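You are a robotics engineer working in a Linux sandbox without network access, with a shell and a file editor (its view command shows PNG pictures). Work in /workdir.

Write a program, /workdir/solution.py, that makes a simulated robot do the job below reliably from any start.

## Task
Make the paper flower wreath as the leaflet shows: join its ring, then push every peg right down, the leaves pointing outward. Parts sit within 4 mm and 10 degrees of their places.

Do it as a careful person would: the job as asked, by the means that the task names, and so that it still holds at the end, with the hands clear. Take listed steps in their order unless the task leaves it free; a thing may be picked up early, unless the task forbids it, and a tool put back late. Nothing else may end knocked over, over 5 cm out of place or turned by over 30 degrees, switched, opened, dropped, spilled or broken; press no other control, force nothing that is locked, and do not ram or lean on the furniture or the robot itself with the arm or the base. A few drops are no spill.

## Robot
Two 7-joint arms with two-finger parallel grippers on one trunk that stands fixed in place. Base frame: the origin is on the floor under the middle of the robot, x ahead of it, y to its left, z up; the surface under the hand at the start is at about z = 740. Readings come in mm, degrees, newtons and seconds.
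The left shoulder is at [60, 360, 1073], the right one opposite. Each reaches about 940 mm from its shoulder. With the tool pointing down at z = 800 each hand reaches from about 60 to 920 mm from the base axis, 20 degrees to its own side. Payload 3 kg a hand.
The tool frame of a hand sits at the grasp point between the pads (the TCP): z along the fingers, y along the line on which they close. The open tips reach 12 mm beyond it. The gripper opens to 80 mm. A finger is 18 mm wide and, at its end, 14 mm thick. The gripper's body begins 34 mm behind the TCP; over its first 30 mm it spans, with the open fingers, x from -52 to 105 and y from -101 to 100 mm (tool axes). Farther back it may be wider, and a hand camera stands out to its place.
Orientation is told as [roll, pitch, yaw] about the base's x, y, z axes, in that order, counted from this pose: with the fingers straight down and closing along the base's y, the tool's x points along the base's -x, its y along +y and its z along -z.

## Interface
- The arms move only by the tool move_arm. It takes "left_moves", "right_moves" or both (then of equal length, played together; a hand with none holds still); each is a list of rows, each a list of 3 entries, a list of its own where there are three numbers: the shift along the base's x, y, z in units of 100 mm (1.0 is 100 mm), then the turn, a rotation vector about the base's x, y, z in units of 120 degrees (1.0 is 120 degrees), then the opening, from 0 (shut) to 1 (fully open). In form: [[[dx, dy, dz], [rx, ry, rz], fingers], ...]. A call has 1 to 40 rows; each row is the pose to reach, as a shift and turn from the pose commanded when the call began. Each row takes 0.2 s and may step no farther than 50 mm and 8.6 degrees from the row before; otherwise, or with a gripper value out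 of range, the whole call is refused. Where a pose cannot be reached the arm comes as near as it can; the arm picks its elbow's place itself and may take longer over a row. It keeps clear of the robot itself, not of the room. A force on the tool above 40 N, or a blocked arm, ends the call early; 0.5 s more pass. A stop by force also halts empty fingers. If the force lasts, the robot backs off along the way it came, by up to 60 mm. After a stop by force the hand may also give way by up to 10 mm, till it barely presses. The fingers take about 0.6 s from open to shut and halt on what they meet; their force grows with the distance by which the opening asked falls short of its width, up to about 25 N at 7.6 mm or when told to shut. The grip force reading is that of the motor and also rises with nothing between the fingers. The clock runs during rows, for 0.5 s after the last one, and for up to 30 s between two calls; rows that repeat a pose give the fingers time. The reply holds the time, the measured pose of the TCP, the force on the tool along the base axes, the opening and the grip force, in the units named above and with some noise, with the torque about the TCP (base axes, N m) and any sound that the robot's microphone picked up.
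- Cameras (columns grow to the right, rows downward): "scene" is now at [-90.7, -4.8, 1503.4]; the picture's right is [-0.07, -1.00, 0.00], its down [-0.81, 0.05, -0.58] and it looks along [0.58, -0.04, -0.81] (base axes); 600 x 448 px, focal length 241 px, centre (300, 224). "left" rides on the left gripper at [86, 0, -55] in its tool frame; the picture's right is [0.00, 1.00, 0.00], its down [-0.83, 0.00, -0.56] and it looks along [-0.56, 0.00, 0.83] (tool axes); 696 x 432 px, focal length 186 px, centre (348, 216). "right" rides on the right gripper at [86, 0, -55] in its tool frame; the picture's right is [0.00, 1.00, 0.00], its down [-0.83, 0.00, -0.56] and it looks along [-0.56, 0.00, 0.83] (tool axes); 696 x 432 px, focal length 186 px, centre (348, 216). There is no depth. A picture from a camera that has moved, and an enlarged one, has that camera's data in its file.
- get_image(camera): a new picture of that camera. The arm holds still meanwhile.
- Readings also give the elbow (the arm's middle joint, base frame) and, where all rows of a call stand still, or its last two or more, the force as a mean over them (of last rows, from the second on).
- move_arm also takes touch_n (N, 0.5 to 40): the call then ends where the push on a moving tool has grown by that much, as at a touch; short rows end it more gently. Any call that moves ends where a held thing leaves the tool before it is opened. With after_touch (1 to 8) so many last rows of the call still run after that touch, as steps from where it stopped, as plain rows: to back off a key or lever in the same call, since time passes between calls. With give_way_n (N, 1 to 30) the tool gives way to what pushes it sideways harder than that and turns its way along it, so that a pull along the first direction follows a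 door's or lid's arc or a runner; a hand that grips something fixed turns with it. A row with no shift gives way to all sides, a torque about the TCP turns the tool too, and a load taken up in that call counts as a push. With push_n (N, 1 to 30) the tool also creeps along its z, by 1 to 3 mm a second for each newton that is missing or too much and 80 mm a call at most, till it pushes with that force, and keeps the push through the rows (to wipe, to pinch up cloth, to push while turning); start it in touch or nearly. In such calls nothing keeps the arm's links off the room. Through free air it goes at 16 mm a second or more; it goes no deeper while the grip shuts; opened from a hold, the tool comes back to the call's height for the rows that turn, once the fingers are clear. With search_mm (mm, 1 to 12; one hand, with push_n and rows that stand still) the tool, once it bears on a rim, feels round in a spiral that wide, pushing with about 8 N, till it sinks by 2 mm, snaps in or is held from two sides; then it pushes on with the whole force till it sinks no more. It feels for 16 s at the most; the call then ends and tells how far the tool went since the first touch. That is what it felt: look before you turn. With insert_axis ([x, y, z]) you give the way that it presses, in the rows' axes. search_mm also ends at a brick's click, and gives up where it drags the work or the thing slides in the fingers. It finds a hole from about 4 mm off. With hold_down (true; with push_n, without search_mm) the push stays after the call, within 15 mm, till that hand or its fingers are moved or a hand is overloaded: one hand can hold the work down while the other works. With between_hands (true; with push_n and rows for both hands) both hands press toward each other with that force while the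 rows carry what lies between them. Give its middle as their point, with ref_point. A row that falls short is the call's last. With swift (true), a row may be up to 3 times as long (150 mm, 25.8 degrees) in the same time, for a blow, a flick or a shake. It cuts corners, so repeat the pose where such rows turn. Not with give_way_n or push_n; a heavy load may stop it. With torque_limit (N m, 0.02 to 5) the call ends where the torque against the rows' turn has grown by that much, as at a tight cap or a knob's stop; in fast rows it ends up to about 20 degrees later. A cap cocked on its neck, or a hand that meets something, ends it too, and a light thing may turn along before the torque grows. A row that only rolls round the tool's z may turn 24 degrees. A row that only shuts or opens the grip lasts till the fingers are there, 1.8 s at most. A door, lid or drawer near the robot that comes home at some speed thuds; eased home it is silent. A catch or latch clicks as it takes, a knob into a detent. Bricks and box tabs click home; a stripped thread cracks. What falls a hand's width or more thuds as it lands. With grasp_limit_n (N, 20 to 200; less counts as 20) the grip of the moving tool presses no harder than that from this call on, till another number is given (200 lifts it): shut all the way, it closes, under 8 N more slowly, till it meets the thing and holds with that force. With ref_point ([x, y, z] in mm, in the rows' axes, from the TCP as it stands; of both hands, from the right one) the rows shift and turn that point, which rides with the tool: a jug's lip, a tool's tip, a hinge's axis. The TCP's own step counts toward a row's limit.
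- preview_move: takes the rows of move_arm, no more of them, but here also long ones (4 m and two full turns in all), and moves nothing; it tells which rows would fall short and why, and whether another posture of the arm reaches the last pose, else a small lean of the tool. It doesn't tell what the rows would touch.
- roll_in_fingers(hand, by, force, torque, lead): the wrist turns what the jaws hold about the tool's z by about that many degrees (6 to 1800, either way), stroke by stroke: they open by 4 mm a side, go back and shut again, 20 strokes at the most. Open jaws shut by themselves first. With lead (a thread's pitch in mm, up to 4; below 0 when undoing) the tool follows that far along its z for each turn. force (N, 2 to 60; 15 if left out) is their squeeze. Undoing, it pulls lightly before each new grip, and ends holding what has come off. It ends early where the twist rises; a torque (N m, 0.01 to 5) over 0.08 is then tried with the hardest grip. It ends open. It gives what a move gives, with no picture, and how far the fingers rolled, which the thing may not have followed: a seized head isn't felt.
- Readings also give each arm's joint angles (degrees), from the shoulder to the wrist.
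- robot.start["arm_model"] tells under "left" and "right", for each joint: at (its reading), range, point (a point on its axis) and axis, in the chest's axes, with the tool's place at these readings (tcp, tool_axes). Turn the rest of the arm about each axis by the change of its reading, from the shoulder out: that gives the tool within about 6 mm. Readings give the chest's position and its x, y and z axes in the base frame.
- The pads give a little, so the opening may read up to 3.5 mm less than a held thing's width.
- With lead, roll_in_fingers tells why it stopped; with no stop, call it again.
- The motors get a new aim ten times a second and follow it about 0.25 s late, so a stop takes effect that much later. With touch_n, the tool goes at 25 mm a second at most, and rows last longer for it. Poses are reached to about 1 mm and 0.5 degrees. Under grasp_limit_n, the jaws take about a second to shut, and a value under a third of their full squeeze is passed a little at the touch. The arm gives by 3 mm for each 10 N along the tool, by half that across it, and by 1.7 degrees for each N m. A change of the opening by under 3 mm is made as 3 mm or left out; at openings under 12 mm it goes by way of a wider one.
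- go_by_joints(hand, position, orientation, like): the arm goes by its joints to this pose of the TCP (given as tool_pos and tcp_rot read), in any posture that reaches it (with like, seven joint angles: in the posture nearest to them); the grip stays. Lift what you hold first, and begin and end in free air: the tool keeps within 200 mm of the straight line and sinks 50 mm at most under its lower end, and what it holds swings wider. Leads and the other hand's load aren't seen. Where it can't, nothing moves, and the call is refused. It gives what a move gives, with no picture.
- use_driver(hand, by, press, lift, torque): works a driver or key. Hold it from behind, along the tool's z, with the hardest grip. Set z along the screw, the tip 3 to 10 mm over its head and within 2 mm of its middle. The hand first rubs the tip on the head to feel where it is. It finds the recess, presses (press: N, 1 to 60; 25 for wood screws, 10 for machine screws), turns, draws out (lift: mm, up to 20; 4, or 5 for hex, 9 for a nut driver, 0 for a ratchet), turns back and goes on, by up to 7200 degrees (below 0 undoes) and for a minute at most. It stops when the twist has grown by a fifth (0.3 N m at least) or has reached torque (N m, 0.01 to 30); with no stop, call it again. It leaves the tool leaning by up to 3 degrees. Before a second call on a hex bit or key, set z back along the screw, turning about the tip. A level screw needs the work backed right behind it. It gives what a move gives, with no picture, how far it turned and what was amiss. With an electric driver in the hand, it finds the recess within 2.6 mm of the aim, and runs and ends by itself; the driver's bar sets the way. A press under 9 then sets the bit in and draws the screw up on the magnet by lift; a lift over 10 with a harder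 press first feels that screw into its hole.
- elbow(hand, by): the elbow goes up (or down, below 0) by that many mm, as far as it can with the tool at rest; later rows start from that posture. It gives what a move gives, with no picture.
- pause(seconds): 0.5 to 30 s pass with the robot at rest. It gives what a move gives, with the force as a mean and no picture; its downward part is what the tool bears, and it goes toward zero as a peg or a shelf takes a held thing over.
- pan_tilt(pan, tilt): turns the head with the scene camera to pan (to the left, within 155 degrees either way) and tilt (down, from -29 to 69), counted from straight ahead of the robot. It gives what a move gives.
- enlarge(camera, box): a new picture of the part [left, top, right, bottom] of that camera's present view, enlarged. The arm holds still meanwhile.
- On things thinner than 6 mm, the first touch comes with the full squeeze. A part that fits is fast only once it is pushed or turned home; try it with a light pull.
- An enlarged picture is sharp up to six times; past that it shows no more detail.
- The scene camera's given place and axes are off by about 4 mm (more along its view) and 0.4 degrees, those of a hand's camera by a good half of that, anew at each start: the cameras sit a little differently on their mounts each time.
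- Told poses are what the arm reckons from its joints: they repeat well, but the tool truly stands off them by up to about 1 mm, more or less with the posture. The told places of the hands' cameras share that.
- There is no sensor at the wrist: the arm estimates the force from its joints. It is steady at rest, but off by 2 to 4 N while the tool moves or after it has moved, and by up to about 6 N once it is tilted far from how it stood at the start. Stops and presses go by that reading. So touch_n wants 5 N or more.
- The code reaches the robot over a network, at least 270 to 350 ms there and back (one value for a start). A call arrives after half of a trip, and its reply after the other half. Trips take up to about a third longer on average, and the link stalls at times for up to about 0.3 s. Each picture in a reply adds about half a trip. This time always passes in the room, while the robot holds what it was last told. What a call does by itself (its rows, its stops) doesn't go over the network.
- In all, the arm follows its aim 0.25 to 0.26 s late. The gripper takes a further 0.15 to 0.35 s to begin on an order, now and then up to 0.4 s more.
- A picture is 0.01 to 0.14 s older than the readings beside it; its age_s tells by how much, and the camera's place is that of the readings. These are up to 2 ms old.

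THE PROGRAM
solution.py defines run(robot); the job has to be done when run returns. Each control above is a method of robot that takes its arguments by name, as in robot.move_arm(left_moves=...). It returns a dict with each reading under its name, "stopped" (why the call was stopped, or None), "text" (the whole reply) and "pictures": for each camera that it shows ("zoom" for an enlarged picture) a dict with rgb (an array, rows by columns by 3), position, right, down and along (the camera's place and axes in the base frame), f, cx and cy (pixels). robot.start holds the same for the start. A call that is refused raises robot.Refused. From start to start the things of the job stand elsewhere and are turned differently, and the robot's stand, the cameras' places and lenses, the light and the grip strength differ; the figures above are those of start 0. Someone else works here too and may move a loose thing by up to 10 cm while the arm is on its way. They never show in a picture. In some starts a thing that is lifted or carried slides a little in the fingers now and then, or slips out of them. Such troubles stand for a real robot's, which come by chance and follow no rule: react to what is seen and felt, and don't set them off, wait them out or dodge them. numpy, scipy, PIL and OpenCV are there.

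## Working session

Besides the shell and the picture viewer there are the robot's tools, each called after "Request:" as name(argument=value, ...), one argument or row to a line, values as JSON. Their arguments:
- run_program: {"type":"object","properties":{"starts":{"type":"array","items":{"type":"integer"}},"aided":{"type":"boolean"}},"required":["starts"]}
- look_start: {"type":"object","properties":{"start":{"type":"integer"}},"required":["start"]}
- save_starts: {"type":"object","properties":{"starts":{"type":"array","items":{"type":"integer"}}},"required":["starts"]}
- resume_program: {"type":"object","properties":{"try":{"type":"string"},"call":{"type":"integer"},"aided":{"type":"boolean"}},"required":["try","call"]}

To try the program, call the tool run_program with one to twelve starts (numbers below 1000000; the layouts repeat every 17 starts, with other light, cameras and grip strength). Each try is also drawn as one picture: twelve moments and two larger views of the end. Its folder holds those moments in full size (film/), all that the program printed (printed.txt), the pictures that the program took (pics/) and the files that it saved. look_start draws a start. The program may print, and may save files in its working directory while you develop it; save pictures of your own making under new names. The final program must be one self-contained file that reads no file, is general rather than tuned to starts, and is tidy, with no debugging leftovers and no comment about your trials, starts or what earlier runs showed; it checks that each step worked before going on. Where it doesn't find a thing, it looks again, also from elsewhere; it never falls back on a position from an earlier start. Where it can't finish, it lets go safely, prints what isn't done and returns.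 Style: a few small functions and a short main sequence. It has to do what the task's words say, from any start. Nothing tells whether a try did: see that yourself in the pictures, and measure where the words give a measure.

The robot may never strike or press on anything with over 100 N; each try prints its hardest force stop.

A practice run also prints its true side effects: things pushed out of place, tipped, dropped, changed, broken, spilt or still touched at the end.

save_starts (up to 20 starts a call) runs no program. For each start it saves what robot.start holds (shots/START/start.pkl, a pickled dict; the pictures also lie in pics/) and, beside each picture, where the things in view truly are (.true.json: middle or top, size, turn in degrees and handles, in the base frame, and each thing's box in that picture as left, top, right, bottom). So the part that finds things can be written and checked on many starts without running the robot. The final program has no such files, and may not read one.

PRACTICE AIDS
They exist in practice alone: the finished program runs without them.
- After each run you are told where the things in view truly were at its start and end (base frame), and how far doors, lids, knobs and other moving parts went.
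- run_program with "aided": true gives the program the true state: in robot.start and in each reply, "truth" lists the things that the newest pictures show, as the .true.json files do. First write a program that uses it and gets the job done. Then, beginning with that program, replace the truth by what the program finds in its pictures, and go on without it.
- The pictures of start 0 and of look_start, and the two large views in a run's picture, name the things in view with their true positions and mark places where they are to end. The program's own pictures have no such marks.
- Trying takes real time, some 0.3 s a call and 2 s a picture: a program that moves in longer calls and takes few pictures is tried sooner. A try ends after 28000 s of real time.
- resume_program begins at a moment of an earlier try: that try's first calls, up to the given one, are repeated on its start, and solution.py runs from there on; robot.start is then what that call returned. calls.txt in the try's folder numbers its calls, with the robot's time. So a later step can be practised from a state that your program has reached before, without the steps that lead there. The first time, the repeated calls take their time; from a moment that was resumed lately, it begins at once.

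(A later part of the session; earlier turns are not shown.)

Request:
run_program(
  starts=[0,6,7,8],
  aided=true,
)

```text
start 0: the program ran to its end; ended at 104 s after 67 calls; force stops 0; side effects: none; picture: runs/006_start0/film.png
truly, at the start (base frame, mm): wreath arc middle [325.0, -320.0, 758.0], turned -90.0 degrees; wreath arc middle [400.0, -320.0, 758.0], turned -90.0 degrees; wreath arc middle [475.0, -320.0, 758.0], turned -90.0 degrees; leaf sprig middle [571.0, 356.0, 764.0], turned 101.0 degrees; leaf sprig middle [660.0, 307.0, 749.0], turned 176.0 degrees; leaf sprig middle [621.0, -183.0, 754.0], turned -25.0 degrees; leaf sprig middle [580.0, -438.0, 754.0], turned -175.0 degrees; paper zinnia middle [325.0, 340.0, 772.0], turned -90.0 degrees; paper marigold middle [325.0, 262.0, 772.0], turned -90.0 degrees; paper zinnia middle [403.0, 340.0, 772.0], turned -90.0 degrees; paper marigold middle [325.0, 184.0, 772.0], turned -90.0 degrees; paper zinnia middle [403.0, 184.0, 772.0], turned -90.0 degrees; paper marigold middle [403.0, 262.0, 772.0], turned -90.0 degrees; paper zinnia middle [481.0, 262.0, 772.0], turned -90.0 degrees; paper marigold middle [300.0, 71.0, 771.0], turned -49.0 degrees; ribbon bow middle [487.0, 381.0, 766.0], turned -107.0 degrees
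truly, at the end (base frame, mm): wreath arc middle [325.0, -320.0, 758.0], turned -90.0 degrees; wreath arc middle [400.0, -320.0, 758.0], turned -90.0 degrees; wreath arc middle [475.0, -320.0, 758.0], turned -90.0 degrees; leaf sprig middle [571.0, 356.0, 764.0], turned 101.0 degrees; leaf sprig middle [660.0, 307.0, 749.0], turned 176.0 degrees; leaf sprig middle [621.0, -183.0, 754.0], turned -25.0 degrees; leaf sprig middle [580.0, -438.0, 754.0], turned -175.0 degrees; paper zinnia middle [325.0, 340.0, 772.0], turned -90.0 degrees; paper marigold middle [325.0, 262.0, 772.0], turned -90.0 degrees; paper zinnia middle [403.0, 340.0, 772.0], turned -90.0 degrees; paper marigold middle [325.0, 184.0, 772.0], turned -90.0 degrees; paper zinnia middle [403.0, 184.0, 772.0], turned -90.0 degrees; paper marigold middle [403.0, 262.0, 772.0], turned -90.0 degrees; paper zinnia middle [481.0, 262.0, 772.0], turned -90.0 degrees; paper marigold middle [300.0, 71.0, 771.0], turned -49.0 degrees; ribbon bow middle [487.0, 381.0, 766.0], turned -107.0 degrees
 [0.  0.  0.1] F [0.1, -0.8, 0.1] gap 79.9 0.0  
right t 48.1 [4.706e+02 6.000e-01 8.776e+02] err [-0.6 -0.2 -0.7] [0.1 0.  0.1] F [0.5, -0.8, 0.3] gap 79.9 0.0  
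right t 49.1 [470.9   0.9 877.9] err [ 0.4 -0.3  0.3] [0.1 0.  0.1] F [0.6, -0.3, 0.3] gap 79.9 0.1  
right t 50.2 [4.706e+02 6.000e-01 8.776e+02] err [0.5 0.  0.5] [0.1 0.  0.1] F [0.6, -0.3, 0.2] gap 79.9 0.1  
right t 51.2 [4.703e+02 3.000e-01 8.773e+02] err [-0.3  0.3 -0.3] [0.  0.  0.1] F [0.7, -0.8, 0.5] gap 79.9 0.0  
right t 52.2 [470.  -0. 877.] err [0.1 0.5 0.1] [0.1 0.  0.1] F [0.6, -0.7, 0.4] gap 79.9 0.0  
right t 53.3 [471.   1. 878.] err [ 0.4 -0.7  0.3] [0.1 0.  0.1] F [0.3, -0.5, -0.4] gap 79.9 0.0  
right t 54.4 [470.  -0. 877.] err [0.2 0.5 0.1] [0.  0.  0.1] F [-0.3, -0.7, 0.7] gap 79.9 0.2  
right t 55.7 [470.  -0. 877.] err [0.3 0.4 0.2] [0.1 0.  0.1] F [-0.3, -0.8, 0.6] gap 79.9 0.1  
right t 57.1 [470.  -0. 877.] err [0.3 0.5 0.2] [0.1 0.  0.1] F [-0.3, -0.7, 0.5] gap 79.9 0.1  
right t 58.4 [470.  -0. 877.] err [0.3 0.5 0.2] [0.1 0.  0.1] F [-0.5, -0.7, 0.6] gap 79.9 0.1  
right t 62.5 [ 400 -550 1050] err [-0.6  0.   0.1] [0.1 0.  0. ] F [-1.1, -0.3, -1.0] gap 79.9 0.0  
left t 67.0 [610.   0. 877.] err [-0.2 -0.1 -0.1] [0. 0. 0.] F [1.1, 1.5, -2.0] gap 79.9 0.0  
left t 68.4 [610.   0. 877.] err [ 0.1 -0.2  0. ] [0. 0. 0.] F [0.9, 1.6, -2.2] gap 79.9 0.0  
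left t 72.9 [550. -30. 857.] err [-0.3 -0.1 -0.3] [ 0.2 -0.2 -0.1] F [1.8, 1.2, 0.0] gap 79.9 0.1  
left t 74.2 [550. -30. 857.] err [-0.1  0.  -0.2] [ 0.2 -0.2 -0. ] F [1.8, 1.1, 0.0] gap 79.9 0.1  
left t 81.0 [550.  30. 857.] err [ 0.1 -0.1  0.3] [-0.1  0.  -0.2] F [1.7, 1.0, -1.3] gap 79.9 0.1  
left t 82.3 [550.  30. 857.] err [ 0.2 -0.1  0.3] [-0.1  0.  -0.2] F [1.8, 0.8, -1.2] gap 79.9 0.1  
left t 87.0 [540.   0. 837.] err [-0.5 -0.3 -0.3] [ 0.2 -0.2  0.1] F [0.3, 0.6, -1.8] gap 79.9 0.1  
left t 88.3 [540.   0. 837.] err [-0.5 -0.5 -0.1] [ 0.2 -0.2  0.2] F [0.4, 0.5, -1.8] gap 79.9 0.1  
left t 91.9 [571.2 -21.2 917. ] err [ 0.4  0.7 -0.3] [ 0.   0.3 -0. ] F [2.1, 0.4, -0.8] gap 79.9 0.1  
left t 93.2 [571.2 -21.2 917. ] err [0.2 0.4 0. ] [-0.1  0.2  0.1] F [1.5, 0.1, -1.0] gap 79.9 0.0  
left t 97.0 [520.   0. 867.] err [-0.3 -0.4  0.4] [-0.3 -0.2 -0.2] F [0.5, 2.0, 0.1] gap 79.9 0.1  
left t 98.4 [520.   0. 867.] err [-0.2 -0.3  0.2] [-0.2 -0.1 -0.3] F [0.5, 1.9, 0.0] gap 79.9 0.1  
left t 103.6 [ 400  550 1050] err [-0.5 -0.2 -0.1] [-0.1  0.1  0. ] F [0.1, 1.4, -2.7] gap 79.9 0.3  
wall 1798258194.0959375

start 6: the program ran to its end; ended at 111 s after 67 calls; force stops 0; side effects: none; picture: runs/006_start6/film.png
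truly, at the start (base frame, mm): wreath arc middle [525.0, -319.0, 758.0], turned -90.0 degrees; wreath arc middle [600.0, -320.0, 758.0], turned -90.0 degrees; wreath arc middle [675.0, -320.0, 758.0], turned -90.0 degrees; leaf sprig middle [772.0, 317.0, 765.0], turned -90.0 degrees; leaf sprig middle [764.0, 129.0, 758.0], turned -19.0 degrees; leaf sprig middle [790.0, -191.0, 758.0], turned 38.0 degrees; leaf sprig middle [806.0, -355.0, 758.0], turned 65.0 degrees; paper zinnia middle [494.0, 335.0, 771.0], turned 149.0 degrees; paper marigold middle [525.0, 262.0, 772.0], turned -90.0 degrees; paper zinnia middle [603.0, 340.0, 772.0], turned -90.0 degrees; paper marigold middle [622.0, -112.0, 771.0], turned 72.0 degrees; paper zinnia middle [511.0, -61.0, 771.0], turned -101.0 degrees; paper marigold middle [603.0, 262.0, 772.0], turned -90.0 degrees; paper zinnia middle [681.0, 262.0, 772.0], turned -90.0 degrees; paper marigold middle [534.0, 75.0, 771.0], turned -123.0 degrees; ribbon bow middle [726.0, 365.0, 760.0], turned 92.0 degrees
truly, at the end (base frame, mm): wreath arc middle [525.0, -319.0, 758.0], turned -90.0 degrees; wreath arc middle [600.0, -320.0, 758.0], turned -90.0 degrees; wreath arc middle [675.0, -320.0, 758.0], turned -90.0 degrees; leaf sprig middle [772.0, 317.0, 765.0], turned -90.0 degrees; leaf sprig middle [764.0, 129.0, 758.0], turned -19.0 degrees; leaf sprig middle [790.0, -191.0, 758.0], turned 38.0 degrees; leaf sprig middle [806.0, -355.0, 758.0], turned 65.0 degrees; paper zinnia middle [494.0, 335.0, 771.0], turned 149.0 degrees; paper marigold middle [525.0, 262.0, 772.0], turned -90.0 degrees; paper zinnia middle [603.0, 340.0, 772.0], turned -90.0 degrees; paper marigold middle [622.0, -112.0, 771.0], turned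 72.0 degrees; paper zinnia middle [511.0, -61.0, 771.0], turned -101.0 degrees; paper marigold middle [603.0, 262.0, 772.0], turned -90.0 degrees; paper zinnia middle [681.0, 262.0, 772.0], turned -90.0 degrees; paper marigold middle [534.0, 75.0, 771.0], turned -123.0 degrees; ribbon bow middle [726.0, 365.0, 760.0], turned 92.0 degrees
0.3   1.3 877.3] err [-32.6 -32.4 -27.2] [  3.3  -8.2 -19.1] F [-1.0, 0.2, 0.3] gap 79.9 0.0  
right t 55.7 [670.   1. 877.] err [-32.8 -32.8 -26.9] [  3.4  -8.2 -19.1] F [0.1, 1.4, 0.1] gap 79.9 0.1  
right t 57.0 [671.   2. 878.] err [-32.9 -32.9 -26.8] [  3.3  -8.2 -19.1] F [1.3, -0.5, -0.5] gap 79.9 0.1  
right t 58.2 [670.   1. 877.] err [-32.8 -32.6 -26.9] [  3.4  -8.2 -19.1] F [2.0, 0.1, 0.2] gap 79.9 0.0  
right t 59.6 [670.   1. 877.] err [-32.9 -32.7 -27.1] [  3.3  -8.2 -19.1] F [1.8, 0.0, 0.2] gap 79.9 0.1  
right t 61.0 [670.   1. 877.] err [-32.9 -32.7 -27.1] [  3.3  -8.2 -19.1] F [1.9, 0.0, 0.2] gap 79.9 0.1  
right t 62.5 [670.   1. 877.] err [-32.9 -32.7 -27.1] [  3.3  -8.2 -19.1] F [1.8, 0.1, 0.1] gap 79.9 0.0  
right t 67.0 [ 400 -550 1050] err [-33.3 -32.9 -27.9] [  3.4  -8.2 -19.1] F [0.3, 1.3, 0.1] gap 79.9 0.0  
left t 71.8 [810.   1. 877.] err [-17.1  21.6   7.3] [ 0.   0.  -0.1] F [-0.6, -0.3, -0.1] gap 79.9 0.0  ['left hand out of reach, approached as far as the arm can: row 18 (row 18: the arm is stretched; short by 29.0 mm and 0.0 degrees)']
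left t 73.2 [810.   1. 877.] err [-17.   21.8   7.3] [ 0.   0.  -0.1] F [-1.1, -0.3, 0.3] gap 79.9 0.1  
left t 78.2 [750. -29. 857.] err [-16.9  22.    7.3] [0.1 0.  0. ] F [-0.2, -1.2, 1.9] gap 79.9 0.1  
left t 79.6 [750. -29. 857.] err [-17.   22.    7.1] [0.1 0.  0.1] F [-0.1, -1.3, 1.7] gap 79.9 0.1  
left t 86.7 [750.  31. 857.] err [-16.7  22.1   7.2] [-0.1 -0.2 -0.2] F [-1.5, 0.3, -1.7] gap 79.9 0.2  
left t 88.0 [750.  31. 857.] err [-16.6  22.2   7.1] [-0.1 -0.2 -0.3] F [-1.5, 0.2, -1.7] gap 79.9 0.0  
left t 93.0 [740.   1. 837.] err [-16.8  21.8   7.2] [ 0.  -0.1  0. ] F [0.0, 0.6, -0.9] gap 79.9 0.1  
left t 94.4 [740.   1. 837.] err [-16.8  21.8   7.1] [ 0.  -0.1  0.1] F [0.0, 0.7, -0.6] gap 79.9 0.1  
left t 97.8 [771.2 -20.2 917. ] err [-31.8  32.  -27.9] [-3.2 -8.3 19.1] F [-0.1, -1.0, 0.5] gap 79.9 0.0  ['left hand out of reach, approached as far as the arm can: row 5 (row 5: the arm is stretched; short by 14.0 mm and 7.0 degrees)']
left t 99.1 [771.2 -20.2 917. ] err [-32.   31.9 -27.6] [-3.2 -8.3 19.2] F [-0.3, -0.9, 0.5] gap 79.9 0.1  
left t 103.3 [720.   1. 867.] err [-31.8  31.7 -27.5] [-8.3 -8.2 17.7] F [0.5, 0.2, -0.5] gap 79.9 0.0  
left t 104.8 [720.   1. 867.] err [-31.7  31.9 -27.3] [-8.3 -8.2 17.6] F [0.8, 0.0, -0.3] gap 79.9 0.1  
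left t 110.6 [ 400  550 1050] err [-32.3  32.2 -27.3] [-3.2 -8.3 19. ] F [-0.1, -1.7, -0.5] gap 79.9 0.1  
wall 1798258200.6211073

start 7: the program ran to its end; ended at 103 s after 67 calls; force stops 0; side effects: none; picture: runs/006_start7/film.png
truly, at the start (base frame, mm): wreath arc middle [376.0, -319.0, 758.0], turned -90.0 degrees; wreath arc middle [451.0, -319.0, 758.0], turned -90.0 degrees; wreath arc middle [526.0, -319.0, 758.0], turned -90.0 degrees; leaf sprig middle [695.0, 347.0, 753.0], turned 51.0 degrees; leaf sprig middle [570.0, 125.0, 758.0], turned 64.0 degrees; leaf sprig middle [838.0, -308.0, 749.0], turned 5.0 degrees; leaf sprig middle [608.0, -385.0, 758.0], turned -47.0 degrees; paper zinnia middle [375.0, 340.0, 772.0], turned -90.0 degrees; paper marigold middle [375.0, 262.0, 772.0], turned -90.0 degrees; paper zinnia middle [453.0, 340.0, 772.0], turned -90.0 degrees; paper marigold middle [369.0, -51.0, 771.0], turned 89.0 degrees; paper zinnia middle [453.0, 184.0, 772.0], turned -90.0 degrees; paper marigold middle [453.0, 262.0, 772.0], turned -90.0 degrees; paper zinnia middle [531.0, 262.0, 772.0], turned -90.0 degrees; paper marigold middle [387.0, 101.0, 771.0], turned -125.0 degrees; ribbon bow middle [531.0, 340.0, 767.0], turned -90.0 degrees
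truly, at the end (base frame, mm): wreath arc middle [376.0, -319.0, 758.0], turned -90.0 degrees; wreath arc middle [451.0, -319.0, 758.0], turned -90.0 degrees; wreath arc middle [526.0, -319.0, 758.0], turned -90.0 degrees; leaf sprig middle [695.0, 347.0, 753.0], turned 51.0 degrees; leaf sprig middle [570.0, 125.0, 758.0], turned 64.0 degrees; leaf sprig middle [838.0, -308.0, 749.0], turned 5.0 degrees; leaf sprig middle [608.0, -385.0, 758.0], turned -47.0 degrees; paper zinnia middle [375.0, 340.0, 772.0], turned -90.0 degrees; paper marigold middle [375.0, 262.0, 772.0], turned -90.0 degrees; paper zinnia middle [453.0, 340.0, 772.0], turned -90.0 degrees; paper marigold middle [369.0, -51.0, 771.0], turned 89.0 degrees; paper zinnia middle [453.0, 184.0, 772.0], turned -90.0 degrees; paper marigold middle [453.0, 262.0, 772.0], turned -90.0 degrees; paper zinnia middle [531.0, 262.0, 772.0], turned -90.0 degrees; paper marigold middle [387.0, 101.0, 771.0], turned -125.0 degrees; ribbon bow middle [531.0, 340.0, 767.0], turned -90.0 degrees
0. ] F [-1.3, 1.2, 0.4] gap 80.0 0.1  
right t 47.7 [521.6   1.6 877.6] err [-0.2 -0.4 -0.2] [-0.2  0.1  0. ] F [-1.4, 1.2, 0.3] gap 80.0 0.1  
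right t 48.7 [521.9   1.9 877.9] err [ 0.2 -0.6  0.4] [-0.2  0.1  0. ] F [-0.5, 0.7, -0.3] gap 80.0 0.1  
right t 49.8 [521.6   1.6 877.6] err [ 0.2 -0.2  0.4] [-0.2  0.1  0. ] F [-0.4, 0.6, 0.0] gap 80.0 0.0  
right t 50.8 [521.3   1.3 877.3] err [0.5 0.1 0.7] [-0.2  0.1  0. ] F [-0.5, 0.6, -0.1] gap 80.0 0.0  
right t 51.9 [521.   1. 877.] err [-0.2 -0.8  0. ] [-0.2  0.1  0. ] F [-1.1, 1.2, 0.8] gap 80.0 0.0  
right t 52.9 [522.   2. 878.] err [ 0.  -0.2  0.3] [-0.2  0.1  0. ] F [-2.1, 0.8, -1.0] gap 80.0 0.0  
right t 53.9 [521.   1. 877.] err [-0.2 -0.4 -0.1] [-0.2  0.1  0. ] F [-0.9, 0.5, -1.0] gap 80.0 0.0  
right t 55.3 [521.   1. 877.] err [-0.1 -0.4  0.1] [-0.2  0.1  0. ] F [-0.9, 0.5, -1.2] gap 80.0 0.2  
right t 56.6 [521.   1. 877.] err [-0.1 -0.4  0.1] [-0.2  0.1  0. ] F [-0.9, 0.5, -1.1] gap 80.0 0.0  
right t 58.0 [521.   1. 877.] err [-0.1 -0.4  0.1] [-0.2  0.1  0. ] F [-1.0, 0.4, -1.1] gap 80.0 0.0  
right t 62.0 [ 400 -550 1050] err [-0.4 -0.7 -0.1] [-0.1  0.1  0. ] F [0.9, 0.6, -1.9] gap 80.0 0.0  
left t 66.3 [661.   1. 877.] err [ 0.3 -0.8  0.3] [0.  0.  0.1] F [1.1, 0.0, 0.4] gap 80.0 0.0  
left t 67.6 [661.   1. 877.] err [ 0.3 -0.4  0.4] [0.  0.  0.1] F [1.1, 0.1, 0.9] gap 80.0 0.1  
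left t 72.3 [601. -29. 857.] err [ 0.1 -0.7 -0.5] [ 0.1 -0.2  0.1] F [1.6, 0.6, 2.0] gap 80.0 0.0  
left t 73.6 [601. -29. 857.] err [ 0.2 -0.7 -0.3] [ 0.1 -0.2  0.2] F [1.6, 0.6, 2.0] gap 80.0 0.0  
left t 80.4 [601.  31. 857.] err [0.1 0.2 0.2] [ 0.2 -0.1  0.2] F [0.5, -1.1, 0.1] gap 80.0 0.1  
left t 81.8 [601.  31. 857.] err [0.1 0.2 0.2] [ 0.2 -0.1  0.1] F [0.6, -1.1, 0.2] gap 80.0 0.0  
left t 86.3 [591.   1. 837.] err [ 0.  -0.7 -0.3] [ 0.2 -0.2  0.1] F [0.0, -0.3, 0.6] gap 80.0 0.0  
left t 87.6 [591.   1. 837.] err [ 0.  -0.7 -0.2] [ 0.2 -0.2  0.2] F [0.2, -0.4, 0.5] gap 80.0 0.0  
left t 91.2 [622.2 -20.2 917. ] err [0.2 0.  0.2] [ 0.1 -0.1 -0.1] F [-0.8, 0.8, 1.4] gap 80.0 0.0  
left t 92.6 [622.2 -20.2 917. ] err [0.3 0.  0.1] [ 0.1 -0.1 -0.1] F [-0.6, 0.7, 1.3] gap 80.0 0.1  
left t 96.6 [571.   1. 867.] err [ 0.9 -0.2  0.2] [ 0.  -0.1  0.2] F [0.9, -1.5, 0.9] gap 80.0 0.0  
left t 97.9 [571.   1. 867.] err [ 0.9 -0.1  0. ] [ 0.  -0.1  0.1] F [0.9, -1.4, 0.9] gap 80.0 0.0  
left t 103.3 [ 400  550 1050] err [-0.4 -0.2  0. ] [-0.2 -0.1 -0.1] F [0.8, -1.5, -0.6] gap 80.0 0.0  
wall 1798258191.9123297

start 8: the program ran to its end; ended at 102 s after 67 calls; force stops 1, the hardest at 40 N; side effects: none; picture: runs/006_start8/film.png
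truly, at the start (base frame, mm): wreath arc middle [325.0, -170.0, 758.0], turned -90.0 degrees; wreath arc middle [400.0, -170.0, 758.0], turned -90.0 degrees; wreath arc middle [490.0, -201.0, 758.0], turned -91.0 degrees; leaf sprig middle [550.0, 513.0, 760.0], turned 55.0 degrees; leaf sprig middle [593.0, 312.0, 758.0], turned 39.0 degrees; leaf sprig middle [504.0, -17.0, 758.0], turned -154.0 degrees; leaf sprig middle [572.0, -230.0, 765.0], turned -90.0 degrees; paper zinnia middle [325.0, 490.0, 772.0], turned -90.0 degrees; paper marigold middle [325.0, 412.0, 772.0], turned -90.0 degrees; paper zinnia middle [403.0, 490.0, 772.0], turned -90.0 degrees; paper marigold middle [369.0, 46.0, 771.0], turned -50.0 degrees; paper zinnia middle [363.0, 328.0, 771.0], turned 10.0 degrees; paper marigold middle [403.0, 412.0, 772.0], turned -90.0 degrees; paper zinnia middle [481.0, 412.0, 772.0], turned -90.0 degrees; paper marigold middle [481.0, 334.0, 772.0], turned -90.0 degrees; ribbon bow middle [334.0, 236.0, 766.0], turned 134.0 degrees
truly, at the end (base frame, mm): wreath arc middle [325.0, -170.0, 758.0], turned -90.0 degrees; wreath arc middle [400.0, -170.0, 758.0], turned -90.0 degrees; wreath arc middle [490.0, -201.0, 758.0], turned -91.0 degrees; leaf sprig middle [550.0, 513.0, 760.0], turned 55.0 degrees; leaf sprig middle [593.0, 312.0, 758.0], turned 39.0 degrees; leaf sprig middle [504.0, -17.0, 758.0], turned -154.0 degrees; leaf sprig middle [572.0, -230.0, 765.0], turned -90.0 degrees; paper zinnia middle [325.0, 490.0, 772.0], turned -90.0 degrees; paper marigold middle [325.0, 412.0, 772.0], turned -90.0 degrees; paper zinnia middle [403.0, 490.0, 772.0], turned -90.0 degrees; paper marigold middle [369.0, 46.0, 771.0], turned -50.0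 degrees; paper zinnia middle [363.0, 328.0, 771.0], turned 10.0 degrees; paper marigold middle [403.0, 412.0, 772.0], turned -90.0 degrees; paper zinnia middle [481.0, 412.0, 772.0], turned -90.0 degrees; paper marigold middle [481.0, 334.0, 772.0], turned -90.0 degrees; ribbon bow middle [334.0, 236.0, 766.0], turned 134.0 degrees
] err [-2.2 -2.1 -5.7] [ 0.8 -1.4 -3.4] F [1.5, -1.2, 0.4] gap 79.9 0.1  ['stops so far: 1, the hardest at 40 N']
right t 58.4 [470. 150. 877.] err [-2.2 -2.1 -5.7] [ 0.8 -1.4 -3.4] F [1.6, -1.2, 0.3] gap 79.9 0.0  ['stops so far: 1, the hardest at 40 N']
right t 62.9 [ 400 -550 1050] err [ 18.3 220.8 -62.7] [ 1.1 -1.4 -3.2] F [2.1, -2.8, 1.7] gap 79.9 0.1 stopped in row 15 (right hand): the arm was blocked; the commanded pose is now the measured one ['the right forearm leant on something, up to 27 N', 'stops so far: 2, the hardest at 40 N', 'stopped in row 15 (right hand): the arm was blocked; the commanded pose is now the measured one']
left t 66.5 [610. 150. 877.] err [-0.2 -1.   0.2] [0.  0.  0.1] F [0.2, -0.2, -0.3] gap 79.9 0.1  ['stops so far: 2, the hardest at 40 N']
left t 67.8 [610. 150. 877.] err [-0.1 -0.4  0.6] [ 0.  -0.1  0.1] F [0.0, -0.4, -0.6] gap 79.9 0.0  ['stops so far: 2, the hardest at 40 N']
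left t 72.3 [550. 120. 857.] err [ 0.2 -0.1  0.3] [0.2 0.3 0. ] F [0.2, -0.3, -0.5] gap 79.9 0.1  ['stops so far: 2, the hardest at 40 N']
left t 73.6 [550. 120. 857.] err [ 0.3 -0.2  0.3] [0.2 0.3 0.1] F [0.2, -0.5, -0.8] gap 79.9 0.1  ['stops so far: 2, the hardest at 40 N']
left t 80.3 [550. 180. 857.] err [ 0.3 -0.8  0.1] [-0.   0.1  0.1] F [0.0, -1.0, -1.3] gap 79.9 0.1  ['stops so far: 2, the hardest at 40 N']
left t 81.7 [550. 180. 857.] err [ 0.3 -0.7  0.1] [0.  0.1 0. ] F [0.4, -0.8, -1.5] gap 79.9 0.1  ['stops so far: 2, the hardest at 40 N']
left t 86.2 [540. 150. 837.] err [ 0.4 -0.4 -0.5] [ 0.   0.  -0.1] F [0.8, 0.0, 0.5] gap 79.9 0.1  ['stops so far: 2, the hardest at 40 N']
left t 87.5 [540. 150. 837.] err [ 0.4 -0.4 -0.5] [0. 0. 0.] F [0.8, 0.0, 0.6] gap 79.9 0.1  ['stops so far: 2, the hardest at 40 N']
left t 91.1 [571.2 128.8 917. ] err [-0.1 -0.3 -0.2] [ 0.   0.1 -0.2] F [-0.1, -0.4, -2.5] gap 79.9 0.2  ['stops so far: 2, the hardest at 40 N']
left t 92.4 [571.2 128.8 917. ] err [-0.  -0.2 -0.1] [ 0.   0.1 -0.1] F [0.0, -0.4, -2.4] gap 79.9 0.0  ['stops so far: 2, the hardest at 40 N']
left t 96.2 [520. 150. 867.] err [ 0.  -0.7  0.4] [ 0.1 -0.  -0.2] F [0.5, 0.4, 0.2] gap 79.9 0.1  ['stops so far: 2, the hardest at 40 N']
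left t 97.5 [520. 150. 867.] err [ 0.1 -0.6  0.4] [ 0.2  0.1 -0.2] F [0.5, 0.5, 0.0] gap 79.9 0.0  ['stops so far: 2, the hardest at 40 N']
left t 102.1 [ 400  550 1050] err [ 0.1 -0.4  0.1] [-0.  -0.1 -0.2] F [-0.2, -0.6, -0.1] gap 79.9 0.1  ['stops so far: 2, the hardest at 40 N']
wall 1798258190.6537285
```

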